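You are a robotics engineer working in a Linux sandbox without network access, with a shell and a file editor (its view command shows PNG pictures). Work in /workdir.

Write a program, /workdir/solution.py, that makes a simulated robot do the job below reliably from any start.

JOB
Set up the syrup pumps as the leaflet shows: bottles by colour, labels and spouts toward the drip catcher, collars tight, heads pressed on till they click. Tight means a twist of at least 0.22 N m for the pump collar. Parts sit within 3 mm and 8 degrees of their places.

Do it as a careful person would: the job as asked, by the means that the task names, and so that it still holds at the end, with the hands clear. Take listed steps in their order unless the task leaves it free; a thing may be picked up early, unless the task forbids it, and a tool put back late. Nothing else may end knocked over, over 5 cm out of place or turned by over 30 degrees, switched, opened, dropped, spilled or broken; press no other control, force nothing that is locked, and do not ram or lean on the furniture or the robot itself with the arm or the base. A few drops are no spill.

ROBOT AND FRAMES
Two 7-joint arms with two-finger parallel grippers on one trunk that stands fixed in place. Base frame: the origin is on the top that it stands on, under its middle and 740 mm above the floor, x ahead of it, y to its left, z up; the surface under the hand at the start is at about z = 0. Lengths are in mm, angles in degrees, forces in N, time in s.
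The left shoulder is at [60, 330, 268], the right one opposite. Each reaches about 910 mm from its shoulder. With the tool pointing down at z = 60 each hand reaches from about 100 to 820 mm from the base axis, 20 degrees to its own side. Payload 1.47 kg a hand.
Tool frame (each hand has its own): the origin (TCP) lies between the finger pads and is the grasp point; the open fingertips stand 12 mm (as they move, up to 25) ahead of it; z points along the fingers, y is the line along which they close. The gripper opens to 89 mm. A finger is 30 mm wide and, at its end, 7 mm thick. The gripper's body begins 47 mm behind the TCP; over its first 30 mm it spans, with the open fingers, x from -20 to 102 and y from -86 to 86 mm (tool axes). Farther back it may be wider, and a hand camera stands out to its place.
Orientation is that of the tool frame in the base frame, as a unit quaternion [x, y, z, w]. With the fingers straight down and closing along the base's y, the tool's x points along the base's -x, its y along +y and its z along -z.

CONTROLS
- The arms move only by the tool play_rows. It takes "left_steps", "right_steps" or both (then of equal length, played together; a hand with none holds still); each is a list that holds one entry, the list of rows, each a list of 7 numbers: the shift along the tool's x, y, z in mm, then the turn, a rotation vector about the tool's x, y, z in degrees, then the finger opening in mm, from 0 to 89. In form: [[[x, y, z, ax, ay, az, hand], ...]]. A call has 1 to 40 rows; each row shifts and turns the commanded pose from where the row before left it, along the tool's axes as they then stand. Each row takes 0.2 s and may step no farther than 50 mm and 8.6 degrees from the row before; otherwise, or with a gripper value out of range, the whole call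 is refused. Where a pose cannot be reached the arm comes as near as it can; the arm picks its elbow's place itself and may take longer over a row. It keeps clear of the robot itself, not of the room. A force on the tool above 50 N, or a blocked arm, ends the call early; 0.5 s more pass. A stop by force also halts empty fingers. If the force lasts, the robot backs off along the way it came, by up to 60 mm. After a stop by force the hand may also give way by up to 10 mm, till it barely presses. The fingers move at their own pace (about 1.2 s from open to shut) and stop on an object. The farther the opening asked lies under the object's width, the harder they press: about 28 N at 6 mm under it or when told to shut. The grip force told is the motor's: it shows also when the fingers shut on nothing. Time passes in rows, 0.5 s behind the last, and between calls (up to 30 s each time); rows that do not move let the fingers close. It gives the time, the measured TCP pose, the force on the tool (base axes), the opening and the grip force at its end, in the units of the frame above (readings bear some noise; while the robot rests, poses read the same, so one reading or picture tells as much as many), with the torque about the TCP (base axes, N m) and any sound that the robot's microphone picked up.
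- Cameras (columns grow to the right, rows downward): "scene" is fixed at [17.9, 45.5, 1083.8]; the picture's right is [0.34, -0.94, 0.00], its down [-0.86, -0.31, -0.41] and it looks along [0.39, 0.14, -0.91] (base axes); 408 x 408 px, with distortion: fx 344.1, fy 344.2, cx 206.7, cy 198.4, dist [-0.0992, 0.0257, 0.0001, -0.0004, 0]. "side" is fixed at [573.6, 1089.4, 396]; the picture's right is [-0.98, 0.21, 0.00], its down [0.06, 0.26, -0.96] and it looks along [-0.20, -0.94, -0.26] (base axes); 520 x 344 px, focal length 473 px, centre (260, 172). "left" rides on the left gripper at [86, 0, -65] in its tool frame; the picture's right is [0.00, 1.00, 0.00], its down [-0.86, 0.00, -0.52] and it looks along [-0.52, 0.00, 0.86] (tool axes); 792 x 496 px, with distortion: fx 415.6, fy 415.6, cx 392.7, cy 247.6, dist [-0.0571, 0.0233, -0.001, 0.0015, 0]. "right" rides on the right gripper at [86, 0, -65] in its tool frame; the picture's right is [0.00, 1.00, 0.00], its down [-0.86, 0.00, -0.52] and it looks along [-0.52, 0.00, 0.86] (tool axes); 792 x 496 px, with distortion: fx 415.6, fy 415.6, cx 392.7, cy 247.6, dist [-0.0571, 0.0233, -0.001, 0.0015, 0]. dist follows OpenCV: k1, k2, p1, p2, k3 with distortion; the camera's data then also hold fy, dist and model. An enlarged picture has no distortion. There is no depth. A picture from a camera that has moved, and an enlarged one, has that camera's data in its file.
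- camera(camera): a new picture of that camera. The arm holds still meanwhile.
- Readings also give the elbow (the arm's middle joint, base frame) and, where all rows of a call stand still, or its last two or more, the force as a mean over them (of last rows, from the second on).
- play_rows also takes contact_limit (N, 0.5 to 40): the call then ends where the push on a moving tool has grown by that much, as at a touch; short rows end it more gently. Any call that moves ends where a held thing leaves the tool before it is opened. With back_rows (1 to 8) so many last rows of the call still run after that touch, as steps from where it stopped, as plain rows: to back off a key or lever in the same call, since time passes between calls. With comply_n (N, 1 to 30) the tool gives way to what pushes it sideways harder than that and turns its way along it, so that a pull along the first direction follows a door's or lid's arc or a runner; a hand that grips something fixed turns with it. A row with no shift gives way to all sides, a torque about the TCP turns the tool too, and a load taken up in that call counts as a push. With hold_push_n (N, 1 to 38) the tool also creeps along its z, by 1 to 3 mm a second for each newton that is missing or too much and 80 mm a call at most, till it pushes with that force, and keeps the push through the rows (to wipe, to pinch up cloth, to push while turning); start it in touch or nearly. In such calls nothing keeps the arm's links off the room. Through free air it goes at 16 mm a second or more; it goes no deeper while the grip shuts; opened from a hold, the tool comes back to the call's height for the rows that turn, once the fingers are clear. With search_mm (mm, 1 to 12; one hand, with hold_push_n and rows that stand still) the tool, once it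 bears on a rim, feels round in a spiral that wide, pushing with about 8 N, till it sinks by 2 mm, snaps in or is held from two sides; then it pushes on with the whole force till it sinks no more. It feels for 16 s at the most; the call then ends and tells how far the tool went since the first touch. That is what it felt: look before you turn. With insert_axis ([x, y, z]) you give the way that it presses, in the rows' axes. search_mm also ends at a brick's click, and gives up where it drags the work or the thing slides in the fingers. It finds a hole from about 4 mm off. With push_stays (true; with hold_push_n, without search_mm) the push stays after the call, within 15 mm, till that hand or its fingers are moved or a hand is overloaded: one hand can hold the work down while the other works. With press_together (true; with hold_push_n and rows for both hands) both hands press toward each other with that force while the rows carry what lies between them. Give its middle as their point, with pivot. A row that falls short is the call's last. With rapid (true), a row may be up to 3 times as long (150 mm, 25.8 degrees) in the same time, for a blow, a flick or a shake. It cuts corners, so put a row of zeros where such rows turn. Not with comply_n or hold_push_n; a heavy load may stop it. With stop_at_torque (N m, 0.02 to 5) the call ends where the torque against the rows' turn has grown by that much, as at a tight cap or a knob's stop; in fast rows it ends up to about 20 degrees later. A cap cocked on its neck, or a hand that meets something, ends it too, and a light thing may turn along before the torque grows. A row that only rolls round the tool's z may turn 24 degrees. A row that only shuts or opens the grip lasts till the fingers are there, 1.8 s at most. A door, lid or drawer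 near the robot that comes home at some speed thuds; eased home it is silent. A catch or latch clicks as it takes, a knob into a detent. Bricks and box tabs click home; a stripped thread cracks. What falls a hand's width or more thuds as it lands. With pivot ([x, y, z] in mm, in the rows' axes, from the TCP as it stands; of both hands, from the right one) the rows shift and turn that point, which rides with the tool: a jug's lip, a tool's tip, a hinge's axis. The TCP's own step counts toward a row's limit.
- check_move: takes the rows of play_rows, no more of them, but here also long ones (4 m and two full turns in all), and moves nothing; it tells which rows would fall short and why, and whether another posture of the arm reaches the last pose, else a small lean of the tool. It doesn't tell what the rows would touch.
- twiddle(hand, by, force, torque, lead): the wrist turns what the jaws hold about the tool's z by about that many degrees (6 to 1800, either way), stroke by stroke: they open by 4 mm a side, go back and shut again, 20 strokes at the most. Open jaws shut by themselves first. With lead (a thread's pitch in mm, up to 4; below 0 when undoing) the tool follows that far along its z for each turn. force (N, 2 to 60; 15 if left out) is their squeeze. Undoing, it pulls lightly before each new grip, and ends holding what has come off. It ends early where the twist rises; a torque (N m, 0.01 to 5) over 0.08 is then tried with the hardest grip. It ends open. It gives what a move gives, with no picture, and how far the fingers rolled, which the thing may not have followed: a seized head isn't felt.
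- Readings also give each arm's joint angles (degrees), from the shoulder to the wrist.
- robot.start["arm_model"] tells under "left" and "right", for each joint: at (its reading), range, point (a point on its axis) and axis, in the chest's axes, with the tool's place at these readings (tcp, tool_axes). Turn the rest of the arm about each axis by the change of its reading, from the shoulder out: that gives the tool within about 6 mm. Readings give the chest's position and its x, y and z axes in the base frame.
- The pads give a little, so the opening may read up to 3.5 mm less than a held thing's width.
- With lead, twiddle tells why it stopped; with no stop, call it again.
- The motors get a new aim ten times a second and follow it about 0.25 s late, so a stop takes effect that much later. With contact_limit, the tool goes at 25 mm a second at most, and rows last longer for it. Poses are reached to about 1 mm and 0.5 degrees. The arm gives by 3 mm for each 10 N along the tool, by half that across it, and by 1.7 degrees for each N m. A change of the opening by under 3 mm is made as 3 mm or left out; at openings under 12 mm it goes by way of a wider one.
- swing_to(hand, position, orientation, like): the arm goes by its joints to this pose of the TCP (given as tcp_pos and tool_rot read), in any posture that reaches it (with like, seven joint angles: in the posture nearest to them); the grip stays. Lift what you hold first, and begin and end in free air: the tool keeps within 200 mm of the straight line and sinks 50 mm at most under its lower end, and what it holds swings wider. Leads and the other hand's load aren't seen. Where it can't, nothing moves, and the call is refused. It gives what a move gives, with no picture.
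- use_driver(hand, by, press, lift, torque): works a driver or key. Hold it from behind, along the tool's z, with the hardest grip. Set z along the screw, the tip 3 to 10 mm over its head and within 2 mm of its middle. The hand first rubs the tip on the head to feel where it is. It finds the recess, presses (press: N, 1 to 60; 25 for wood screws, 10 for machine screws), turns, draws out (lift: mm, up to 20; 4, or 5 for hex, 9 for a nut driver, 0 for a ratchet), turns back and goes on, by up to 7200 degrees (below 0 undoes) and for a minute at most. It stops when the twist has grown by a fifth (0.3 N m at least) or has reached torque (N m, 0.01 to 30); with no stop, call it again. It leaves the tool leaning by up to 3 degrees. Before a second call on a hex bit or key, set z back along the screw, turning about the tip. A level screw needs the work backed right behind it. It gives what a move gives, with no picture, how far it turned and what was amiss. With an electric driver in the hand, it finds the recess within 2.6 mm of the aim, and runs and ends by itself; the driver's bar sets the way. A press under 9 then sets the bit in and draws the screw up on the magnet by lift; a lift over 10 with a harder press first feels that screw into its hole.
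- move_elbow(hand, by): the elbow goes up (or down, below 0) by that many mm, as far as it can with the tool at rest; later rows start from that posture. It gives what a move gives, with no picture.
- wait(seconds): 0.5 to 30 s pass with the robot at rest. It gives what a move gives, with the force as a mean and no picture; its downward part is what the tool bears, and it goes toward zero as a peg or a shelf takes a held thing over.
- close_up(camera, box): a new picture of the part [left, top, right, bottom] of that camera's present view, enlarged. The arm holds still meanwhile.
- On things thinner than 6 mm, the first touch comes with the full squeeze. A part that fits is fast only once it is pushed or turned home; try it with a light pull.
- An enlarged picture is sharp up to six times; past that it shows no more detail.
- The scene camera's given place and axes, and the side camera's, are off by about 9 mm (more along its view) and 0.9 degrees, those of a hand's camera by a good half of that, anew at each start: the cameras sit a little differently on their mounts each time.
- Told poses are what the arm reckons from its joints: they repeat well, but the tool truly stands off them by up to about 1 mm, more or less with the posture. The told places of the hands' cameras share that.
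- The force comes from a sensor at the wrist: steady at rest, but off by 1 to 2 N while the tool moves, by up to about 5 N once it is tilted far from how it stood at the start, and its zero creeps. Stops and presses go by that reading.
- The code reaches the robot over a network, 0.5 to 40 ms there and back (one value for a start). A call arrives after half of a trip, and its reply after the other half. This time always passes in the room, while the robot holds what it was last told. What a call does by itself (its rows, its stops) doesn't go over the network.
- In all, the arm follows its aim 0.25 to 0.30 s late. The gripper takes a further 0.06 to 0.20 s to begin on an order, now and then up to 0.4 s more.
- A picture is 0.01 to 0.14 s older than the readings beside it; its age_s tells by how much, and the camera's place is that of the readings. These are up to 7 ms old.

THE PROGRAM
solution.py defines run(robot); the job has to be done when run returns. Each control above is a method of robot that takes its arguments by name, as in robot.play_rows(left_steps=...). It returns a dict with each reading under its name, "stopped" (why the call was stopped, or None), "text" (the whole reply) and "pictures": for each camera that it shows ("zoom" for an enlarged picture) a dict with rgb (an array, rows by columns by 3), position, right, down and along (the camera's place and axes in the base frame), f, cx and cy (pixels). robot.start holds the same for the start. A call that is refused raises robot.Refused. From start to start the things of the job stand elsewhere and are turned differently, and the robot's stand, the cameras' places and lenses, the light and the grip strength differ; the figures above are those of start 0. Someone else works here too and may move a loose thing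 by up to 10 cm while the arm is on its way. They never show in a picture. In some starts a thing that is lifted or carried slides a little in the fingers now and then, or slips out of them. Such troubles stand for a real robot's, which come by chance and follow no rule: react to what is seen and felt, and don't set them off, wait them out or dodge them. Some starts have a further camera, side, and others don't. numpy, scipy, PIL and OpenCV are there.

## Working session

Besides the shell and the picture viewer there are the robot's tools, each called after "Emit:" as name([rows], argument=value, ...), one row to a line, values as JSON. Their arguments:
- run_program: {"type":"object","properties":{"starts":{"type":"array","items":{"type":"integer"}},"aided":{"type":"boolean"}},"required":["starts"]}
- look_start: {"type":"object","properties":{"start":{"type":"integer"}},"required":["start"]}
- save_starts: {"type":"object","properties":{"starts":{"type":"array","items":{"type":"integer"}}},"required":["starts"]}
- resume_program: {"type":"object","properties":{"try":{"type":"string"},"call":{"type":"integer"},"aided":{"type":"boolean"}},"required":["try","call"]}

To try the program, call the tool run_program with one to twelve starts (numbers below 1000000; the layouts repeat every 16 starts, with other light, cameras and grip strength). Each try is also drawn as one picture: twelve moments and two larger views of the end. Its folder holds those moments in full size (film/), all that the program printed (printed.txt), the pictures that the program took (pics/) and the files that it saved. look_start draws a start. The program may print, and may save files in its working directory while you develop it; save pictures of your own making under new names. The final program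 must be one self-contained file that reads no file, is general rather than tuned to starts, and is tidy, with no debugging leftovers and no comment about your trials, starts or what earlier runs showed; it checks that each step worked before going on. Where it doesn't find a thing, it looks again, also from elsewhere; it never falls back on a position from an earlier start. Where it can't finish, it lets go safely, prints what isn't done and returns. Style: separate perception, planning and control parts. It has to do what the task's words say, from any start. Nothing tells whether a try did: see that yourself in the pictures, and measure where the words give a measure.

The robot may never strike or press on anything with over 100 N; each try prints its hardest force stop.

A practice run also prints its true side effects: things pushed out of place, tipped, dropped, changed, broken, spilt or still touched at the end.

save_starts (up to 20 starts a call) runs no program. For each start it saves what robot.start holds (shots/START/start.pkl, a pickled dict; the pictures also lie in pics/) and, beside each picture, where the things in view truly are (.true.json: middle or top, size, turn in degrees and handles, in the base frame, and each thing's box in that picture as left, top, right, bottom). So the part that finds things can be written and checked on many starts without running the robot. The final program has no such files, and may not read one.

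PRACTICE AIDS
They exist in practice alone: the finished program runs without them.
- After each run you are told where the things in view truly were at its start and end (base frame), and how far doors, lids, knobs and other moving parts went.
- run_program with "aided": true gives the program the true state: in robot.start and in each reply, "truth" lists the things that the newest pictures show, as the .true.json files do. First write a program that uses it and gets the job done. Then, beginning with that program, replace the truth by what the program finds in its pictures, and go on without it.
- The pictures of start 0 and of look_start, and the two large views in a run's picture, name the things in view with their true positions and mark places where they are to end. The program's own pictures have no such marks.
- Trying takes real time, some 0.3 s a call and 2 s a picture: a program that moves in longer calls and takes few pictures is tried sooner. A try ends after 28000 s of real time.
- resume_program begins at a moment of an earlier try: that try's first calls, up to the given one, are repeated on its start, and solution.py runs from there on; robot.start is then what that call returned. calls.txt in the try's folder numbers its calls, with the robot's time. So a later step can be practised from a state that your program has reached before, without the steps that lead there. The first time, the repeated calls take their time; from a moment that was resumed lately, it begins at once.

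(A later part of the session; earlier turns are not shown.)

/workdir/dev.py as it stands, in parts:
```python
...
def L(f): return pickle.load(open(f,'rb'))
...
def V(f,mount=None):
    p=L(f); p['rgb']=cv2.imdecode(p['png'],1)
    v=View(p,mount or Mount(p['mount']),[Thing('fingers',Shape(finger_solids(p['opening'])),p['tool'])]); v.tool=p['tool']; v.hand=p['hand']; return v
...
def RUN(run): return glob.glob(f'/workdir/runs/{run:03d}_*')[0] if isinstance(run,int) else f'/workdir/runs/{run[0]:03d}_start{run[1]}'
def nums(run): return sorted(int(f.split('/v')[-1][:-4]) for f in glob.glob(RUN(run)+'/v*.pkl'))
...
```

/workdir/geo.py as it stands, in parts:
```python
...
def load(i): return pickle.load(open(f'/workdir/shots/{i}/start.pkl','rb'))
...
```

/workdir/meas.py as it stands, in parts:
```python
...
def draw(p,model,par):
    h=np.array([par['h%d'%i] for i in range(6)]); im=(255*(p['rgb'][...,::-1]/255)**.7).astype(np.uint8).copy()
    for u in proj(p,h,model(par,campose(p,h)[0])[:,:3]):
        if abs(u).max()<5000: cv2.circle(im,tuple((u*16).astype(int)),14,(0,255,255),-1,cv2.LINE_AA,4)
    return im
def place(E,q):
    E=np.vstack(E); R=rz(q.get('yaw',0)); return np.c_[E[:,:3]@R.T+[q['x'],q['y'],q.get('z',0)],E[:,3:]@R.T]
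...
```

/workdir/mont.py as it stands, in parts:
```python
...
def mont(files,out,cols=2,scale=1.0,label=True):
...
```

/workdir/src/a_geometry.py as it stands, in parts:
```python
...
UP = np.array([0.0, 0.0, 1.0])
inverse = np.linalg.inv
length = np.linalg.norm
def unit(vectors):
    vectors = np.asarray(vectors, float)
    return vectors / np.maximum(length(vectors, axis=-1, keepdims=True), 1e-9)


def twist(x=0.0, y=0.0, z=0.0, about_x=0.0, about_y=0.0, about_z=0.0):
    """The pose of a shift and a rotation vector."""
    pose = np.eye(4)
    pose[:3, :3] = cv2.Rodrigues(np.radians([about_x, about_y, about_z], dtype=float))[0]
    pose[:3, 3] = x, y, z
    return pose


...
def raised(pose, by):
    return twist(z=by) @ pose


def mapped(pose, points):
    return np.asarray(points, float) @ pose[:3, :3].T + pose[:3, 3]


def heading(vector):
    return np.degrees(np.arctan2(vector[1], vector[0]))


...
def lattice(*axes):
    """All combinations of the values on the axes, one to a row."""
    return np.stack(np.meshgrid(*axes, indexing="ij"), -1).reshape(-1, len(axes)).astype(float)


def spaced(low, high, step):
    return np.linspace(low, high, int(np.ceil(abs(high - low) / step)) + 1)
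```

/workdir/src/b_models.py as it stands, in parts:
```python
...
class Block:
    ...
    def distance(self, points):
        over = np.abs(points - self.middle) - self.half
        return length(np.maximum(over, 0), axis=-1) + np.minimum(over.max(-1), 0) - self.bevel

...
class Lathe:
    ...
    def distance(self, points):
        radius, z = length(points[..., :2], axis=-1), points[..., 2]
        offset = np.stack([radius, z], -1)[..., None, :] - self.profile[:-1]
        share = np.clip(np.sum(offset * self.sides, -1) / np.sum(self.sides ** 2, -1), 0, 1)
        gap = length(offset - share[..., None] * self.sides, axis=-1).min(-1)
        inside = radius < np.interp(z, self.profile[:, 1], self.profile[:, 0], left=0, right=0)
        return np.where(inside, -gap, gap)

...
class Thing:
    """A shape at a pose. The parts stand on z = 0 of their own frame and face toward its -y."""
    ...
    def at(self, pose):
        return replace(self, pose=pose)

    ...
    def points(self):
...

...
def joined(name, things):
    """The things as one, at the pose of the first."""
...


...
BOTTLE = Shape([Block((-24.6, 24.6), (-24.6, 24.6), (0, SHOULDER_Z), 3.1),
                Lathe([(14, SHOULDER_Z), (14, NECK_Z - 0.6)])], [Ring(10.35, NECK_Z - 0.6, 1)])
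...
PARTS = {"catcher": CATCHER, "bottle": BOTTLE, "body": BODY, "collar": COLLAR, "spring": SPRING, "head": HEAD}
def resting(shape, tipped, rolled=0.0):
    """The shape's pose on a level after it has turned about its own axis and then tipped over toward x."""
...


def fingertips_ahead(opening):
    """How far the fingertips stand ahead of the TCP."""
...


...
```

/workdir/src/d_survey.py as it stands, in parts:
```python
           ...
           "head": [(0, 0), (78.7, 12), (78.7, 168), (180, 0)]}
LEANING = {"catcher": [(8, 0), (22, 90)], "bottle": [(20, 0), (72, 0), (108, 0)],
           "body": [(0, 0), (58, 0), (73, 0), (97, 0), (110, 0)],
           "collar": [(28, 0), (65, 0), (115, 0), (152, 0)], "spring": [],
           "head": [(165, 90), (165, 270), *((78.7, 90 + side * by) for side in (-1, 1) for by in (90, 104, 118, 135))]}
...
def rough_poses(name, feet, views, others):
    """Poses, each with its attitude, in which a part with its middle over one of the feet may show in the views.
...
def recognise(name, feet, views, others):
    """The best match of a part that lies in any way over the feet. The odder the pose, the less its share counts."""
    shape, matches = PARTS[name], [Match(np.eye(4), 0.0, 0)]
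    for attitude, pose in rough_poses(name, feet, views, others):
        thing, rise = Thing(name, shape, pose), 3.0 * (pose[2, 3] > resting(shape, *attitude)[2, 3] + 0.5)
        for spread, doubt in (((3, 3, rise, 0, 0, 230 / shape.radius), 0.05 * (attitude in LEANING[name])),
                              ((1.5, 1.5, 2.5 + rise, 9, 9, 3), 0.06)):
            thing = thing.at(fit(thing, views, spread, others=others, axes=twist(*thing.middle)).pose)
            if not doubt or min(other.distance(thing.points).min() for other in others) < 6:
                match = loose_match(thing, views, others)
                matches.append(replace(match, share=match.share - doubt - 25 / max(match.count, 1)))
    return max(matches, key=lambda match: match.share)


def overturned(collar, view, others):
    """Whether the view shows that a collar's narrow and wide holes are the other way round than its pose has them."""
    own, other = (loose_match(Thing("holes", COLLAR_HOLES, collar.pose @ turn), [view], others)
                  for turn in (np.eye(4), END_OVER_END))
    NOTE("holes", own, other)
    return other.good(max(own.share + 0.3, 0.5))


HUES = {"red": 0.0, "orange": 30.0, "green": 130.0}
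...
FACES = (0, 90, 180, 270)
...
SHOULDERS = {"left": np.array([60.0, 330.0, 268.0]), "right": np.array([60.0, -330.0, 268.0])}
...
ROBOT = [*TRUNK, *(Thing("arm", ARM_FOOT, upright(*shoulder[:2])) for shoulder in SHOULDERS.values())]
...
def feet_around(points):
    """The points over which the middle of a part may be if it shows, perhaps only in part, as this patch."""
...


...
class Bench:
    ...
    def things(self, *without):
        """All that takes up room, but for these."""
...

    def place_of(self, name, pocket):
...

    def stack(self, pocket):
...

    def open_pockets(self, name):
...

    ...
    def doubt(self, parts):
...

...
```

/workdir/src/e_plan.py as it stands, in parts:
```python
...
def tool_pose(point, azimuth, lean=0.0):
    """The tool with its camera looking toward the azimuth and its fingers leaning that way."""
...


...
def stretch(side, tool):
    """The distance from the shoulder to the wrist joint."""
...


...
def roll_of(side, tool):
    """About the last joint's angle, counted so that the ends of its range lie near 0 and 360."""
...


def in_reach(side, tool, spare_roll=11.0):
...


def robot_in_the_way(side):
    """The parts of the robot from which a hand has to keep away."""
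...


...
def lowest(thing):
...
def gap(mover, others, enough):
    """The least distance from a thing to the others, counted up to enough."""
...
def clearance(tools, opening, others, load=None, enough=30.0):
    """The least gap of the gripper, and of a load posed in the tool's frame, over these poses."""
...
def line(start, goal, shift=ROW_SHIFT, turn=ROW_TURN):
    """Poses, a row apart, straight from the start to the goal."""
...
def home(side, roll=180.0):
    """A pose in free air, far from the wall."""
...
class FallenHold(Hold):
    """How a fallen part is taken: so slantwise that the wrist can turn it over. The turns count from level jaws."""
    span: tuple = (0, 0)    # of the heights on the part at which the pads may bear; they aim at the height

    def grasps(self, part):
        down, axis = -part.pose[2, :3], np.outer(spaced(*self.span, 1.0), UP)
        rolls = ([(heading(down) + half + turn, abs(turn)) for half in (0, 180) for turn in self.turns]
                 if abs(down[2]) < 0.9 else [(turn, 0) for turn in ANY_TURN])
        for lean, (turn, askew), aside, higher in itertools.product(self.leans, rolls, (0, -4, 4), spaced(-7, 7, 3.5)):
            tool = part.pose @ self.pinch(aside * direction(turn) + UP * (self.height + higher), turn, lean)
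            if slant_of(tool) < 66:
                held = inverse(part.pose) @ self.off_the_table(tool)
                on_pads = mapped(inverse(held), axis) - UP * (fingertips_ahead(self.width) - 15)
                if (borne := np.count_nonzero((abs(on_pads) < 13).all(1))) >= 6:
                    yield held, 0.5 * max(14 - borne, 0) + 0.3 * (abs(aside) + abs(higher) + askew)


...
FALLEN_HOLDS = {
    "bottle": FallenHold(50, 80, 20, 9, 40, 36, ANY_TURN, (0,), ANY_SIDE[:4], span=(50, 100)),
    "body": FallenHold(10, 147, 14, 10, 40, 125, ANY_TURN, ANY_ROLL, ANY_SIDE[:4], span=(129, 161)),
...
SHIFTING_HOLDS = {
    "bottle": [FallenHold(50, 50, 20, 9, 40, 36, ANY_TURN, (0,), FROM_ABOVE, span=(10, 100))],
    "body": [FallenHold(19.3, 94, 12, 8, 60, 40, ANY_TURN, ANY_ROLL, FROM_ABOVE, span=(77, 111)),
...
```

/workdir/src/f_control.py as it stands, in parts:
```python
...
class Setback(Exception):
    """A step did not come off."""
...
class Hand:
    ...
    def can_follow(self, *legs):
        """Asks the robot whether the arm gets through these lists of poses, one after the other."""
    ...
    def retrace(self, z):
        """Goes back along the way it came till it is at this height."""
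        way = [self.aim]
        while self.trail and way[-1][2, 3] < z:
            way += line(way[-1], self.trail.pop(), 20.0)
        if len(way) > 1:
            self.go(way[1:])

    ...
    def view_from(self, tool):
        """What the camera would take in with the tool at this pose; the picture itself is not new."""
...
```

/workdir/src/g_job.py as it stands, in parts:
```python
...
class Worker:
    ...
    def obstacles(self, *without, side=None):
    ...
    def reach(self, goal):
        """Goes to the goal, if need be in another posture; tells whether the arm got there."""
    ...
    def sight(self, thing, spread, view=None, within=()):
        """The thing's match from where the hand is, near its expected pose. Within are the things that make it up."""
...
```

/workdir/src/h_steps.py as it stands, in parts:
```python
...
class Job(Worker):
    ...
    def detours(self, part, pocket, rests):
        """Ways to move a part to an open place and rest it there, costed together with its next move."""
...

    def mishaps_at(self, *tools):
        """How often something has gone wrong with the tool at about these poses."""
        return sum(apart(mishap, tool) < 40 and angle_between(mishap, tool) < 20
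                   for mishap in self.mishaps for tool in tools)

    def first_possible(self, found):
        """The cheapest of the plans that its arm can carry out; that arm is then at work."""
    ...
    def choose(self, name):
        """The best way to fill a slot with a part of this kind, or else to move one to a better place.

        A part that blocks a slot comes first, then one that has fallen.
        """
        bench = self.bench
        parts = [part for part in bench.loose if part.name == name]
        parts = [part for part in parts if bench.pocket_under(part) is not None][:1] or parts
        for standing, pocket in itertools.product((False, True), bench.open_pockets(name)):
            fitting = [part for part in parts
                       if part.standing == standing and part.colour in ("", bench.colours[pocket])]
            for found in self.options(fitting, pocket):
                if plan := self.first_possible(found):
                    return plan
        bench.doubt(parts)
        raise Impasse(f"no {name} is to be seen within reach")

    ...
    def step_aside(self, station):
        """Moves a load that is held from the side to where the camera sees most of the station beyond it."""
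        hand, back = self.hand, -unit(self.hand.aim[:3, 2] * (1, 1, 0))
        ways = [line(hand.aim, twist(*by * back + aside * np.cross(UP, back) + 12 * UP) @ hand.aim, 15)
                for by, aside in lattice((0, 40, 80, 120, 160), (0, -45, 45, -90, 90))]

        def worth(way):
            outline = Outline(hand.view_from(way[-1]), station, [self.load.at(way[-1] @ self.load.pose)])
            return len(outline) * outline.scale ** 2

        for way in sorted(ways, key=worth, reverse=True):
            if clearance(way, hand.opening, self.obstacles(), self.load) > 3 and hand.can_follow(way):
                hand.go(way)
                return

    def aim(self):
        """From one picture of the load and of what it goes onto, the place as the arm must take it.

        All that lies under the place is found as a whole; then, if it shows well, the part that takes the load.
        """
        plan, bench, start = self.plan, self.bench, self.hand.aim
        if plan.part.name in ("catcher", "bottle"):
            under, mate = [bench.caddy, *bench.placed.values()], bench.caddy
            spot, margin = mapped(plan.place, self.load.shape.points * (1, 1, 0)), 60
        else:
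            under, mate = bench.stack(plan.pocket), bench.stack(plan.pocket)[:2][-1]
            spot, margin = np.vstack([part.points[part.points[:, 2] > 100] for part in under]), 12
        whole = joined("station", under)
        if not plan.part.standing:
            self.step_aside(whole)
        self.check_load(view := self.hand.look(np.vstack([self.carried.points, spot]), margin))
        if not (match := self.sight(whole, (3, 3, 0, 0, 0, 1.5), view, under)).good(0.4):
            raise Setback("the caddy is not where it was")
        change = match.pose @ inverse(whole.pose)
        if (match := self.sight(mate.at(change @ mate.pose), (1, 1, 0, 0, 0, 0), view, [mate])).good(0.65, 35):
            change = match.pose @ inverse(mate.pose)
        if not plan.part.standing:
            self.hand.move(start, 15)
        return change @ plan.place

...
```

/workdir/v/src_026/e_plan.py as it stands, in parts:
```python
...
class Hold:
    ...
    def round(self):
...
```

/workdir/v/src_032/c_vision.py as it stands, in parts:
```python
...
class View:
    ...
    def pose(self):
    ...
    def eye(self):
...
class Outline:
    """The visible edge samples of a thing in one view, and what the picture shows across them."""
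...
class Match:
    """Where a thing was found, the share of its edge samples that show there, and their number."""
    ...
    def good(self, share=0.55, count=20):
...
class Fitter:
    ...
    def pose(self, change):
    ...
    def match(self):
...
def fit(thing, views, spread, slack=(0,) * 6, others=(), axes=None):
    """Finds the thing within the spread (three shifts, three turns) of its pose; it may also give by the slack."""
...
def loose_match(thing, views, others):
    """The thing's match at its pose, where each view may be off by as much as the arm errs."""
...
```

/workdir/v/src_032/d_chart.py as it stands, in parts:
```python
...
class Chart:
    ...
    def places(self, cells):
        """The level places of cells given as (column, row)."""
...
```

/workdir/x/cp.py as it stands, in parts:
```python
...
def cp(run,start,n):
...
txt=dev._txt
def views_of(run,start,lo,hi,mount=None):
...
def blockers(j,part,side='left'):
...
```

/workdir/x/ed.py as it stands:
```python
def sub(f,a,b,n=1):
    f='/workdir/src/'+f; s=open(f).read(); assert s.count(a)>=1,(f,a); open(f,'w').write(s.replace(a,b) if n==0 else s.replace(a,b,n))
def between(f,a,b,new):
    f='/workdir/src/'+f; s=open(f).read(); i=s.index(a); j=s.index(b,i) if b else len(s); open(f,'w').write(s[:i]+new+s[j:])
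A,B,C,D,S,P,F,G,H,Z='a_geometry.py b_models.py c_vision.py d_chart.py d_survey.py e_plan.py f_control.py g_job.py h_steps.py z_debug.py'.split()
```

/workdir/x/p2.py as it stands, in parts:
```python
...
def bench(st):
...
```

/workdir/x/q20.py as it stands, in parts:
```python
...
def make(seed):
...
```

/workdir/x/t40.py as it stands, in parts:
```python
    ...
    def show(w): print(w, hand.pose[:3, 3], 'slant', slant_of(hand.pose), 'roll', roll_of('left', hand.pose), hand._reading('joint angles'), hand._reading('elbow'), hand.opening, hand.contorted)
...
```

```bash
cd /workdir; sed -n '366,386p;424,435p' runs/039_start93/log.txt | cut -c1-260; cd x; OMP_NUM_THREADS=1 python3 -c "
from cp import *
import shutil
ims=[]
for st,n in ((91,170),(91,173),(91,176),(93,456),(93,459),(93,476),(93,554),(89,512),(89,515)):
    n=min(nums((39,st)),key=lambda k:abs(k-n)); im=(255*(V(f'{RUN((39,st))}/v{n:03d}.pkl').rgb[...,::-1]/255)**.8).astype(np.uint8).copy(); cv2.putText(im,f'{st}:{n}',(5,28),0,1,(0,255,255),2); ims.append(im)
mont(ims,'/workdir/v/m.png',3,.65)
"
```

```text
  == checkpoint 462
  v462 step ((put in (body 0)))
  v463 plan <body [434. 135.  52.] -41 tilt 107 ax 137> left t-179 l90 [-21.  -0. 143.] pick s17 r329 rel s90 r324 [387. 103.  27.] 0 52.49
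 #465 894s l 12r  at [314.  248.1 101.5] F[-0.8  0.4 -0.7] T[-0.09 -0.12  0.  ] op 24.0/0.1 J[13, -42, 3, 179, 21, 29, 135] 
  v466 sight body [[433.71 135.    52.01] yaw -40.98 tilt 107.0 share 0.73 n 229] [-0.08 -0.17  0.25 -0.04 -0.   -0.01]
 #467 895s l 2r  at [318.2 243.9  81.9] F[-0.8  0.6 -0.5] T[-0.1  -0.13 -0.01] op 24.0/0.1 J[16, -34, 2, 179, 24, 21, 134] 
 #468 899s l 14r {'contact_limit': 6} at [329.9 232.7  29.7] F[-0.8  0.4 -0.6] T[-0.06 -0.12  0.01] op 24.0/0.1 J[57, -12, -30, 175, 48, -1, 115] 
 #469 900s l 1r  at [329.9 232.6  29.7] F[-1.2  0.6  0.4] T[-0.05 -0.1   0.01] op 9.6/27.9 J[57, -12, -30, 175, 48, -1, 115] 
 #470 901s l 4r  at [329.9 232.3  70.2] F[-0.7  0.5 -1. ] T[-0.09 -0.11  0.  ] op 9.6/28.1 J[20, -25, 1, 177, 28, 14, 132] 
  v471 in hand body [[435.7  133.64  93.05] yaw -40.37 tilt 107.1 share 0.79 n 42] [-1.67  0.08 -0.03 -0.   -0.06 -0.1 ] (((378.00 187.00 69.00) 36.00 107 (27.00 111.00)))
  v471 no slide body [[435.75 133.63  93.18] yaw -40.36 tilt 107.2 share 0.79 n 42] [-1.75  0.09  0.06 -0.01 -0.14 -0.1 ]
 #473 906s l 19r  at [386.2  82.9 296.1] F[ 0.   0.3 -0.5] T[ 0.06  0.05 -0.02] op 9.6/27.9 J[31, 49, 47, 79, -64, 156, 154] 
 #475 909s l 7r  at [381.    2.8 307.8] F[ 0.1  0.4 -0.5] T[0.06 0.05 0.  ] op 9.6/28.0 J[51, 61, 38, 50, -81, 162, 134] 
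  v476 in hand body [[382.81  22.62 162.69] yaw 85.92 tilt 0.2 share 0.79 n 43] [-0.02  0.    0.   -0.    0.07  0.03] (((382.00 23.00 245.00) 31.00 0 (163.00 326.00)))
  v476 no slide body [[382.8   22.56 162.61] yaw 85.92 tilt 0.1 share 0.79 n 43] [-0.09  0.01  0.08 -0.    0.02  0.04]
  v476 sight station [[385.4  103.86  10.  ] yaw 41.51 tilt 0.0 share 0.50 n 2] [-1.01  1.57 -0.   -0.   -0.    0.05]
  v476 SETBACK the caddy is not where it was
 #478 914s l 20r  at [328.3 234.9  69.3] F[-0.7  0.2 -0.7] T[-0.03 -0.1   0.01] op 9.6/28.1 J[25, -26, -7, 178, 16, 13, 139] 
 #479 916s l 9r {'contact_limit': 4} at [328.8 234.8  35.3] F[-0.8  0.2 -0.6] T[-0.03 -0.12  0.02] op 9.6/27.6 J[48, -15, -27, 177, 28, 0, 130] 
 #480 918s l 3r {'contact_limit': 4} at [329.3 234.3  29.3] F[-0.4  0.  -1.4] T[-0.02 -0.09  0.01] op 9.6/27.6 J[58, -13, -37, 177, 30, -2, 127] {'stopped': 'row 3: touch'}
 #481 919s l 1r  at [328.8 234.3  29.4] F[-0.8  0.3 -0.6] T[-0.05 -0.12  0.  ] op 19.6/0.1 J[58, -13, -36, 177, 30, -2, 128] 
  v549 no slide body [[434.54 135.2   91.75] yaw -41.32 tilt 106.8 share 0.73 n 44] [-0.67  0.09 -0.26 -0.01  0.02  0.02]
 #551 1041s l 19r  at [386.2  82.3 296.5] F[ 0.2  0.5 -0.4] T[0.03 0.04 0.01] op 9.6/27.9 J[-78, -55, 120, 87, -28, 117, 115] 
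 #553 1045s l 10r  at [377.8 -35.8 308.2] F[ 0.1  0.5 -0.4] T[0.04 0.05 0.  ] op 9.6/28.1 J[-100, -85, 100, 24, -13, 143, 88] 
  v554 in hand body [[380.   -15.48 163.18] yaw 85.99 tilt 0.3 share 0.80 n 44] [ 0.   -0.02 -0.02  0.    0.    0.06] (((379.00 -15.00 246.00) 31.00 0 (164.00 327.00)))
  v554 no slide body [[379.98 -15.43 163.25] yaw 85.99 tilt 0.3 share 0.80 n 44] [ 0.06 -0.02 -0.09  0.    0.05  0.07]
  v554 sight station [[387.17 103.39  10.  ] yaw 41.50 tilt 0.0 share 0.00 n 0] [ 0.  0.  0. -0. -0. -0.]
  v554 SETBACK the caddy is not where it was
  v554 no route [328.78 234.25  69.5 ]
  v554 no route [366.42 587.12 400.  ]
  v554 no route [328.78 234.25  69.5 ]
 #555 1052s l 40r {'contact_limit': 4} at [377.7 -34.  201. ] F[ 0.3  0.6 -0.1] T[0.03 0.04 0.03] op 0.0/20.9 J[-101, -94, 96, 21, 4, 143, 100] {'stopped': 'row 29: the held thing left the tool', 'left hand out of reach, approached as far as the arm can': 'row
  v555 no route [366.42 587.12 400.  ]
```

View /workdir/v/m.png

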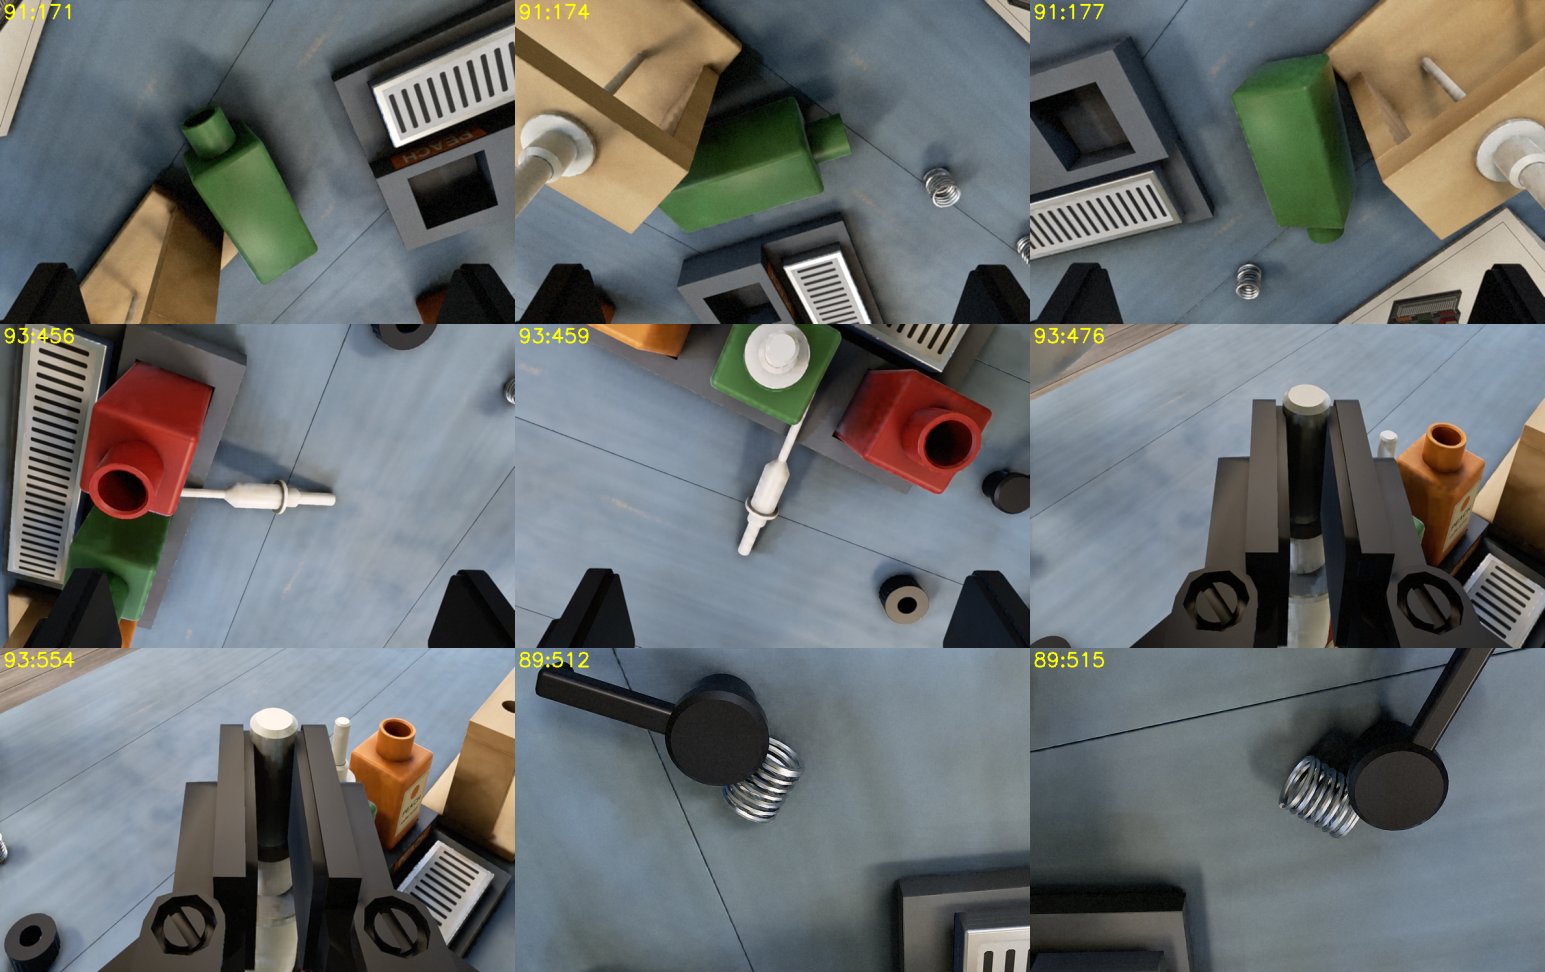

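```bash
cd /workdir/x; python3 - <<'EOF'
from ed import *
sub(S,'"bottle": [(20, 0), (72, 0), (108, 0)],','"bottle": [(20, 0), (72, 0), (108, 0), (90, 20), (90, 45), (90, 70)],')
sub(P,'''they aim at the height

    def grasps(self, part):
        down, axis = -part.pose[2, :3], np.outer(spaced(*self.span, 1.0), UP)
        rolls = ([(heading(down) + half + turn, abs(turn))''','''they aim at the height
    facets: int = 1         # the pads lie flat on the part every so many degrees round it

    def grasps(self, part):
        down, axis = -part.pose[2, :3], np.outer(spaced(*self.span, 1.0), UP)
        level = self.facets * round(heading(down) / self.facets)
        rolls = ([(level + half + turn, abs(turn))''')
sub(P,'ANY_SIDE[:4], span=(50, 100)),','ANY_SIDE[:4], span=(50, 100), facets=90),')
sub(P,'FROM_ABOVE, span=(10, 100))],','FROM_ABOVE, span=(10, 100), facets=90)],')
sub(H,'''    def mishaps_at(self''','''    def clearings(self, parts):
        """Ways to move other parts that stand close by these to open places."""
        near = [other for other in self.bench.loose
                if other not in parts and other.standing and other.name != "body" and gap(other, parts, 45.0) < 45]
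        return [plan for other in near
                for plan in self.detours(other, self.bench.open_pockets(other.name)[0], [np.eye(4)])]

    def mishaps_at(self''')
sub(H,'''        bench.doubt(parts)
        raise Impasse''','''        if plan := self.first_possible(self.clearings(parts)):
            return plan
        bench.doubt(parts)
        raise Impasse''')
sub(H,'''        A part that blocks a slot comes first, then one that has fallen.
''','''        A part that blocks a slot comes first, then one that has fallen. If none can be taken, room is made round them.
''')
EOF
cat > q21.py <<'EOF'
from cp import *
j=cp(39,89,518); print(txt(j.bench.loose)); t=time.time(); p=j.choose('spring'); print(txt(p.part),p.place[:3,3],time.time()-t)
j.bench.loose.remove(p.part); j.bench.loose.append(p.part.at(p.place)); p=j.choose('spring')
j=cp(39,91,100); b=j.bench; b.loose=[t for t in b.loose if t.colour!='green']
vs=views_of(39,91,169,177); feet=feet_around(np.array([[564,260,0.],[564+40,260,0],[564-40,260,0]]))
t=time.time(); m=recognise('bottle',feet,vs,b.things()+ROBOT); print(show(m),time.time()-t, m.pose[2,:3].round(2))
part=Thing('bottle',BOTTLE,m.pose); part.colour='green'; part.label_turns=FACES; b.loose.append(part); print(part.middle, blockers(j,part))
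j.hand.aim=home('left'); t=time.time(); p=j.choose('bottle'); print(time.time()-t)
EOF
OMP_NUM_THREADS=1 python3 q21.py | cut -c1-220; tail -n +31 q20a.txt | cut -c1-150
```

```text
(<head [ 196. -145.    0.] -148> <head [269. -67.   0.] 9> <head [410. -29.   0.] -164> <spring [269. -44.  10.] -3 tilt 90 ax -3>)
  v0 plan <head [269. -67.   0.] 9> left t60 l0 [-0. -0. 29.] None 16.41
<head [269. -67.   0.] 9> [ 350. -150.    0.] 20.478710889816284
  v0 plan <spring [269. -44.  10.] -3 tilt 90 ax -3> left t180 l90 [-18.   0.  18.] pick s0 r236 rel s0 r154 [250. -38.  10.] None 33.87
[561.26 333.46  23.01] yaw -7.11 tilt 85.70 share 0.44 n 460 42.34047317504883 [-0.98  0.2   0.08]
[575.88 271.17  27.82] {(80, 'OK'): 33, (80, ('rack',)): 12, (80, ('leaflet',)): 15, (50, ('rack',)): 69, (50, 'OK'): 6}
  v0 plan <bottlegreen [561. 333.  23.] -7 tilt 86 ax -77> left t180 l60 [-13.   0.  88.] pick s28 r128 rel s60 r131 [ 350. -150.    0.] None 16.82
25.227580785751343
30 ok <caddy [383. 155.   0.] 88> 188s spring:detour-l30 spring:detour-l30 head:detour-l34
```

```bash
cd /workdir/x; cat > q22.py <<'EOF'
from cp import *
j=cp(39,93,462); b=j.bench; j.hand.aim=home('left')
p=j.choose('body'); j.plan=p; j.load=p.part.at(inverse(p.held)); b.loose.remove(p.part)
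hand=j.hand; hand.aim=hand.pose=raised(p.release,125); hand.reply['left_opening']=9.6
print(hand.aim.round(2), stretch('left',hand.aim))
station=joined('station',b.stack(p.pocket)); back=-unit(hand.aim[:3,2]*(1,1,0))
for by,aside in lattice((0,40,80,120,160),(0,-45,45,-90,90)):
    way=line(hand.aim,twist(*by*back+aside*np.cross(UP,back)+12*UP)@hand.aim,15)
    o=Outline(hand.view_from(way[-1]),station,[j.load.at(way[-1]@j.load.pose)])
    print(by,aside,len(o),round(len(o)*o.scale**2),round(clearance(way,9.6,j.obstacles(),j.load)),round(stretch('left',way[-1])),round(roll_of('left',way[-1])),end=' | ')
EOF
OMP_NUM_THREADS=1 python3 q22.py | cut -c1-1220; cat > q23.py <<'EOF'
from q20 import *
j=make(25); b=j.bench
for pk in range(3):
    p=b.place_of('collar',pk); point=p[:3,3]+UP*(9+4+5+fingertips_ahead(36.5)); print(pk,point,length(point[:2]-SHOULDERS['left'][:2]))
    print([(az,round(stretch('left',t)),round(roll_of('left',t)),round(clearance([t],53,robot_in_the_way('left')))) for az in range(0,360,30) for t in [tool_pose(point,az)]])
EOF
OMP_NUM_THREADS=1 python3 q23.py; grep -n "KEPT_FROM\|ARM_FOOT" -A1 ../src/b_models.py
```

```text
  v0 plan <body [434. 135.  52.] -41 tilt 107 ax 137> left t-179 l90 [-21.  -0. 143.] pick s17 r329 rel s90 r325 [387. 103.  27.] 0 51.47
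[[ -0.     1.     0.05 386.07]
 [  0.    -0.05   1.    82.74]
 [  1.     0.    -0.   294.69]
 [  0.     0.     0.     1.  ]] 544.4065841025719
0.0 0.0 0 0 27 545 325 | 0.0 -45.0 0 0 18 525 328 | 0.0 45.0 0 0 18 568 321 | 0.0 -90.0 0 0 16 508 332 | 0.0 90.0 0 0 15 594 318 | 40.0 0.0 0 0 19 580 327 | 40.0 -45.0 0 0 17 561 330 | 40.0 45.0 0 0 17 602 323 | 40.0 -90.0 0 0 16 545 334 | 40.0 90.0 0 0 -5 626 320 | 80.0 0.0 1 1 17 616 329 | 80.0 -45.0 0 0 16 598 332 | 80.0 45.0 1 1 4 637 325 | 80.0 -90.0 0 0 1 583 336 | 80.0 90.0 86 110 -10 660 322 | 120.0 0.0 14 17 12 652 330 | 120.0 -45.0 0 0 16 636 334 | 120.0 45.0 39 47 -10 672 327 | 120.0 -90.0 53 60 -15 621 337 | 120.0 90.0 127 147 -9 694 324 | 160.0 0.0 0 0 -10 689 332 | 160.0 -45.0 1 1 16 673 335 | 160.0 45.0 71 76 -10 708 329 | 160.0 -90.0 90 91 -12 660 339 | 160.0 90.0 153 158 -9 728 326 | 
0 [225.36 171.88 166.22] 228.79592381026862
[(0, 211, 44, 30), (30, 211, 74, 30), (60, 211, 104, 30), (90, 211, 134, 30), (120, 211, 164, 30), (150, 211, 194, 30), (180, 211, 224, 30), (210, 211, 254, 30), (240, 211, 284, 30), (270, 211, 314, 30), (300, 211, 344, 30), (330, 211, 14, 30)]
1 [205.81 254.6  166.22] 164.15448619024812
[(0, 170, 27, 10), (30, 170, 57, 30), (60, 170, 87, 26), (90, 170, 117, 30), (120, 170, 147, 30), (150, 170, 177, 30), (180, 170, 207, 30), (210, 170, 237, 30), (240, 170, 267, 26), (270, 170, 297, 30), (300, 170, 327, 17), (330, 170, 357, -2)]
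2 [186.26 337.32 166.22] 126.47456629921479
[(0, 154, 357, -40), (30, 154, 27, -21), (60, 154, 57, 0), (90, 154, 87, -11), (120, 154, 117, -6), (150, 154, 147, 10), (180, 154, 177, 8), (210, 154, 207, 7), (240, 154, 237, 0), (270, 154, 267, -11), (300, 154, 297, -6), (330, 154, 327, -10)]
320:ARM_FOOT = Shape([Lathe([(65, 0), (65, 12)]), Lathe([(50, 12), (50, 330)])])
321:KEPT_FROM_OWN_FOOT = Shape([Lathe([(62, 0), (62, 330)])])
322:KEPT_FROM_OTHER_ARM = Shape([Lathe([(62, 0), (62, 90), (105, 105), (105, 200), (120, 210), (120, 420), (90, 600)])])
```

```bash
cd /workdir/x; python3 - <<'EOF'
from ed import *
sub(H,'''            if clearance(way, hand.opening, self.obstacles(), self.load) > 3 and hand.can_follow(way):
''','''            if (in_reach(hand.side, way[-1]) and clearance(way, hand.opening, self.obstacles(), self.load) > 3
                    and hand.can_follow(way)):
''')
sub(H,'''        if not (match := self.sight(whole, (3, 3, 0, 0, 0, 1.5), view, under)).good(0.4):
            raise Setback("the caddy is not where it was")
        change = match.pose @ inverse(whole.pose)
''','''        change = np.eye(4)
        if (match := self.sight(whole, (3, 3, 0, 0, 0, 1.5), view, under)).good(0.4):
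            change = match.pose @ inverse(whole.pose)
        elif match.count >= 20:
            raise Setback("the caddy is not where it was")
''')
sub(H,'''then, if it shows well, the part that takes the load.
''','''then, if it shows well, the part that takes the load.
        Where the fingers hide it all, the place stays where it was last seen.
''')
sub(F,'''till it is at this height."""''','''till it is at this height, and well within the arm's reach."""''')
sub(F,'while self.trail and way[-1][2, 3] < z:','while self.trail and (way[-1][2, 3] < z or not in_reach(self.side, way[-1], 0.0)):')
EOF
cat > q21.py <<'EOF'
from cp import *
j=cp(39,91,100); b=j.bench; b.loose=[t for t in b.loose if t.colour!='green']
vs=views_of(39,91,169,177); feet=feet_around(np.array([[564,260,0.],[564+40,260,0],[564-40,260,0]]))
print([t for t in L(RUN((39,91))+'/v174.pkl')['truth'] if 'bottle' in t['name']])
O=b.things()+ROBOT
t=time.time(); m=recognise('bottle',feet,vs,O); print(show(m),time.time()-t, m.pose[2,:3].round(2))
th=Thing('bottle',BOTTLE,m.pose); ims=[draw(v,[th],O) for v in vs]
for sp in ((3,3,4,9,9,4),(2,2,3,5,5,2),(1,1,1,2,2,1)):
    th=th.at(fit(th,vs,sp,others=O,axes=twist(*th.middle)).pose); print(show(loose_match(th,vs,O)),th.middle,th.pose[2,:3].round(2),lowest(th))
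mont(ims+[draw(v,[th],O) for v in vs],'/workdir/v/m.png',3,.65)
EOF
OMP_NUM_THREADS=1 python3 q21.py | cut -c1-420; sed -n '/^class Ground/,/^class EdgeMap/p' ../src/d_chart.py; grep -n "def resting" -A8 ../src/*.py
```

```text
[{'name': 'syrup bottle', 'centre': [669.0, 533.0, 64.0], 'size': [50.0, 50.0, 128.0], 'yaw': 52.0, 'tilt': 0, 'foot_top_z': [0.0, 128.0]}, {'name': 'syrup bottle', 'centre': [577.0, 272.0, 31.0], 'size': [50.0, 50.0, 128.0], 'yaw': 13.0, 'tilt': 90, 'foot_top_z': [-1.0, 63.0]}, {'name': 'syrup bottle', 'centre': [422.0, 466.0, 64.0], 'size': [50.0, 50.0, 128.0], 'yaw': 24.0, 'tilt': 0, 'foot_top_z': [0.0, 128.0]}]
[561.26 333.46  23.01] yaw -7.11 tilt 85.70 share 0.44 n 460 41.99941658973694 [-0.98  0.2   0.08]
[562.98 334.01  31.21] yaw 11.06 tilt 89.48 share 0.71 n 456 [576.74 271.34  31.79] [-0.93  0.36  0.01] 0.5503782374844768
[562.92 334.62  30.8 ] yaw 10.78 tilt 89.39 share 0.72 n 456 [576.63 271.94  31.49] [-0.93  0.37  0.01] 0.12427102144306801
[562.91 334.67  30.8 ] yaw 10.88 tilt 89.42 share 0.68 n 455 [576.62 271.99  31.45] [-0.93  0.37  0.01] 0.11377650489072977
class Ground:
    """The heights of the table and of the low things on it, around a point."""
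    STEP, REACH, HIGHEST = 3.0, 210.0, 62.0

    def __init__(self, things, centre):
        self.low, self.heights = centre[:2] - self.REACH, np.zeros((int(2 * self.REACH / self.STEP),) * 2)
        for thing in things:
            if thing.name != "wall" and thing.distance(centre[None])[0] < self.REACH:
                points = mapped(thing.pose, thing.shape.skin)
                points = points[points[:, 2] < self.HIGHEST]
                np.maximum.at(self.heights, self.cells(points), points[:, 2])
        self.heights = ndimage.minimum_filter(self.heights, 2)

    def cells(self, points):
        cells = np.clip((points[..., :2] - self.low) / self.STEP, 0, len(self.heights) - 1).astype(int)
        return cells[..., 0], cells[..., 1]

    def lifts(self, thing, shifts):
        """For each shift of a thing that rests on the table, how much higher it rests there."""
        points = thing.points[::max(1, len(thing.shape.points) // 80)]
        return np.maximum((self.heights[self.cells(points + shifts[:, None])] - points[:, 2]).max(1), 0)


class EdgeMap:
../src/b_models.py:280:def resting(shape, tipped, rolled=0.0):
../src/b_models.py-281-    """The shape's pose on a level after it has turned about its own axis and then tipped over toward x."""
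../src/b_models.py-282-    turn = twist(about_y=tipped) @ twist(about_z=rolled)
../src/b_models.py-283-    sunk = shape.distance(-1e6 * turn[2:3, :3])[0] - 1e6 if tipped else 0.0
../src/b_models.py-284-    return twist(*-mapped(turn, shape.middle)[:2], -sunk) @ turn
../src/b_models.py-285-
../src/b_models.py-286-
../src/b_models.py-287-def fingertips_ahead(opening):
../src/b_models.py-288-    """How far the fingertips stand ahead of the TCP."""
```

View /workdir/v/m.png

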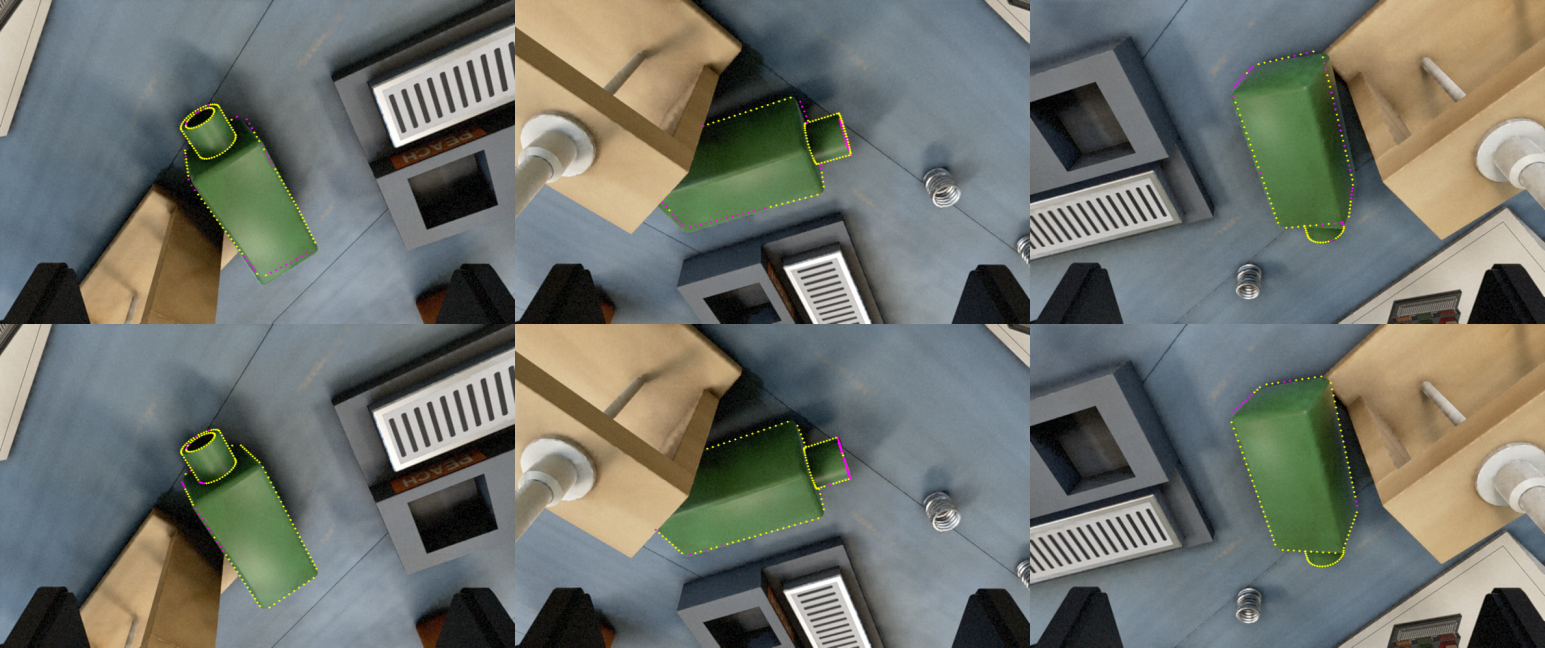

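```bash
cd /workdir/x; python3 - <<'EOF'
from ed import *
between(S,'''    shape, matches = PARTS[name], [Match(np.eye(4), 0.0, 0)]''','def overturned(','''    shape, matches = PARTS[name], [Match(np.eye(4), 0.0, 0)]

    def refine(pose, spread, doubt):
        """The best pose within the spread. A doubtful one counts as a match only if it leans on something."""
        thing = Thing(name, shape, pose)
        thing = thing.at(fit(thing, views, spread, others=others, axes=twist(*thing.middle)).pose)
        if not doubt or min(other.distance(thing.points).min() for other in others) < 6:
            match = loose_match(thing, views, others)
            matches.append(replace(match, share=match.share - doubt - 25 / max(match.count, 1)))
        return thing.pose

    for attitude, pose in rough_poses(name, feet, views, others):
        rise = 3.0 * (pose[2, 3] > resting(shape, *attitude)[2, 3] + 0.5)
        level = refine(pose, (3, 3, rise, 0, 0, 230 / shape.radius), 0.05 * (attitude in LEANING[name]))
        refine(level, (1.5, 1.5, 2.5 + rise, 9, 9, 3), 0.06)
    refine(max(matches, key=lambda match: match.share).pose, (3, 3, 4, 9, 9, 4), 0.06)
    return max(matches, key=lambda match: match.share)


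''')
EOF
cat > q21.py <<'EOF'
from cp import *
j=cp(39,91,100); b=j.bench; b.loose=[t for t in b.loose if t.colour!='green']
vs=views_of(39,91,169,177); feet=feet_around(np.array([[564,260,0.],[564+40,260,0],[564-40,260,0]]))
O=b.things()+ROBOT
t=time.time(); m=recognise('bottle',feet,vs,O); print(show(m),time.time()-t, m.pose[2,:3].round(2))
part=Thing('bottle',BOTTLE,m.pose); part.colour='green'; part.label_turns=FACES; b.loose.append(part); print(part.middle, blockers(j,part))
j.hand.aim=home('left'); t=time.time(); p=j.choose('bottle'); print(time.time()-t)
EOF
OMP_NUM_THREADS=1 python3 q21.py | cut -c1-220; cd ..; for s in 88 90 92 94 95; do echo == $s; grep -n -E "DROPPED|SETBACK|found again|END" runs/039_start$s/log.txt | cut -c1-170; done; grep -n -B6 "arm near the other arm" runs/039_start94/log.txt | head -12 | cut -c1-250;  grep -n -B8 "SETBACK the collar is not on its seat" runs/039_start95/log.txt | cut -c1-250
```

```text
[561.26 333.46  23.01] yaw -7.11 tilt 85.70 share 0.44 n 460 48.45320725440979 [-0.98  0.2   0.08]
[575.88 271.17  27.82] {(80, 'OK'): 33, (80, ('rack',)): 12, (80, ('leaflet',)): 15, (50, ('rack',)): 69, (50, 'OK'): 6}
  v0 plan <bottlegreen [561. 333.  23.] -7 tilt 86 ax -77> left t180 l60 [-13.   0.  88.] pick s28 r128 rel s60 r131 [ 350. -150.    0.] None 16.82
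25.40353798866272
== 88
89:  v111 SETBACK the left arm was stopped (stopped in row 4 (left hand): the held thing left the tool)
269:  v284 DROPPED body 0 [726.55 319.38 306.21]
270:  v284 SETBACK injected drop
340:  v380 DROPPED collar 8 [359.67 301.91 206.92]
341:  v380 SETBACK injected drop
558:  v592 SETBACK the left arm was stopped (stopped in row 11 (left hand): the held thing left the tool)
759:  v777 DROPPED head 6 [316.08 -23.05  68.05]
760:  v777 SETBACK injected drop
869:  v900 END () 0
== 90
350:  v299 SETBACK the left arm was stopped (stopped in row 4 (left hand): the held thing left the tool)
479:  v430 DROPPED spring 14 [295.87  51.48 150.94]
480:  v430 SETBACK injected drop
535:  v517 SETBACK the spring is not where it was
582:  v600 found again <spring [ 300. -212.   10.] 90 tilt 90 ax 90> [[ 300.02 -212.99   10.3 ] yaw 89.96 tilt 90.0 share 0.68 n 207]
803:  v763 END () 0
== 92
262:  v243 SETBACK the left arm was stopped (stopped in row 4 (left hand): the held thing left the tool)
302:  v312 DROPPED collar 12 [233.24  82.75  68.15]
303:  v312 SETBACK injected drop
344:  v382 SETBACK the left arm was stopped (stopped in row 5 (left hand): the held thing left the tool)
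595:  v614 DROPPED head 0 [301.92 -48.91  69.89]
596:  v614 SETBACK injected drop
793:  v787 END () 0
== 94
253:  v235 SETBACK the fingers did not close on the collar
312:  v324 DROPPED collar 9 [277.88 -19.09  83.35]
313:  v324 SETBACK injected drop
456:  v587 SETBACK the left arm was stopped (stopped in row 4 (left hand): the arm was blocked (arm near the other arm))
844:  v906 END () 0
== 95
299:  v260 SETBACK the collar is not on its seat
382:  v363 DROPPED spring 14 [394.89 127.02 214.94]
383:  v363 SETBACK injected drop
612:  v560 DROPPED head 17 [370.43 129.51 222.14]
613:  v560 SETBACK injected drop
712:  v682 END () 0
449-  v581 in hand collar [[ 91.19 -99.83  90.42] yaw 89.73 tilt 89.8 share 0.88 n 146] [ 0.01 -0.02 -0.02 -0.01  0.02  0.03] (((101.00 -102.00 91.00) -90.00 90 (65.00 117.00)))
450-  v581 no slide collar [[ 91.19 -99.83  90.43] yaw 89.74 tilt 89.8 share 0.88 n 146] [ 0.02 -0.01 -0.03  0.    0.01  0.05]
451- #582 1419s l 17r {'contact_limit': 4} at [  93.8 -101.5   44.9] F[ 0.9 -0.3  0.5] T[0.05 0.22 0.02] op 36.8/23.2 J[56, 22, 41, 129, -51, 54, 133] 
452- #583 1421s l 3r {'contact_limit': 4} at [  93.7 -101.3   38.1] F[ 0.6 -0.7  1. ] T[0.11 0.21 0.06] op 36.8/24.3 J[57, 23, 40, 129, -52, 53, 134] {'stopped': 'row 3: touch'}
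453- #584 1422s l 1r  at [  93.8 -101.3   38. ] F[ 0.6 -0.6  0.6] T[0.09 0.17 0.04] op 46.0/0.1 J[57, 23, 40, 129, -52, 53, 134] 
454- #585 1424s l 6r  at [  67.5 -104.3   92. ] F[ 0.9 -0.5  0.4] T[0.07 0.21 0.03] op 46.0/0.1 J[56, 16, 45, 128, -42, 59, 129] 
455: #587 1425s l 40r  at [  66.5 -105.4  181.3] F[ 0.1 -0.3  1. ] T[0.06 0.16 0.01] op 88.8/0.3 J[53, 3, 48, 124, -29, 65, 116] {'stopped': 'row 4: the arm was blocked (arm near the other arm)'}
456:  v587 SETBACK the left arm was stopped (stopped in row 4 (left hand): the arm was blocked (arm near the other arm))
291-  v255 sight body [[478.68  85.79  27.  ] yaw 36.62 tilt 0.0 share 0.80 n 79] [ 0.15 -0.02 -0.    0.   -0.    0.  ]
292- #256 516s l 2r  at [480.7  84.  221.8] F[ 0.2 -0.6 -1.1] T[ 0.09  0.06 -0.04] op 36.9/25.3 J[19, 14, 14, 100, -4, 79, -5] 
293- #257 520s l 21r {'contact_limit': 3} at [480.7  84.1 167.2] F[ 0.3 -0.5 -1.1] T[ 0.08  0.08 -0.03] op 36.9/25.1 J[19, 16, 14, 105, -5, 71, -4] {'stopped': 'row 20: touch'}
294-  v257 lowered [-0.08  0.42  4.97 -0.04  0.05  0.06] [ 0.3 -0.5 -1.1]
295- #258 521s l 1r  at [480.7  84.1 167.2] F[ 0.3 -0.5 -1.1] T[ 0.08  0.06 -0.03] op 46.0/0.1 J[19, 16, 14, 105, -5, 71, -4] 
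296- #259 523s l 6r  at [479.9  84.1 227.2] F[ 0.2 -0.5 -1. ] T[ 0.08  0.06 -0.04] op 46.0/0.2 J[18, 13, 14, 99, -4, 80, -5] 
297-  v260 sight collar [[477.76  85.55 136.07] yaw 51.17 tilt 0.0 share 0.41 n 127] [-0.77  0.57  2.07  0.    0.    0.  ]
298-  v260 placed collar (((478.00 85.00 146.00) -84.00 8 (133.00 160.00)))
299:  v260 SETBACK the collar is not on its seat
```

```bash
cd /workdir/x; cat > q21.py <<'EOF'
from cp import *
j=cp(39,91,100); b=j.bench; b.loose=[t for t in b.loose if t.colour!='green']
vs=views_of(39,91,169,177); O=b.things()+ROBOT
m=L('/tmp/m.pkl') if os.path.exists('/tmp/m.pkl') else None
pose=recognise('bottle',feet_around(np.array([[564,260,0.],[604,260,0],[524,260,0]])),vs,O).pose
th=Thing('bottle',BOTTLE,pose)
th=th.at(fit(th,vs,(3,3,4,9,9,4),others=O,axes=twist(*th.middle)).pose); print(show(loose_match(th,vs,O)))
print([(o.name,round(o.distance(th.points).min(),1)) for o in O if o.distance(th.points).min()<30], len(th.points))
r=[o for o in O if o.name=='rack'][0]; print(txt(r), [t for t in L(RUN((39,91))+'/v174.pkl')['truth'] if 'rack' in t['name']])
print(mapped(inverse(r.pose),th.points[r.distance(th.points).argmin()]))
mont([draw(v,[th,r],O) for v in vs],'/workdir/v/m.png',3,.65)
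EOF
sed -i '1a import os' q21.py; OMP_NUM_THREADS=1 python3 q21.py | cut -c1-320
```

```text
[562.98 334.01  31.21] yaw 11.06 tilt 89.48 share 0.71 n 456
[('rack', np.float64(6.6))] 214
<rack [704. 375.   0.] 41> []
[-117.68   25.46   18.02]
```

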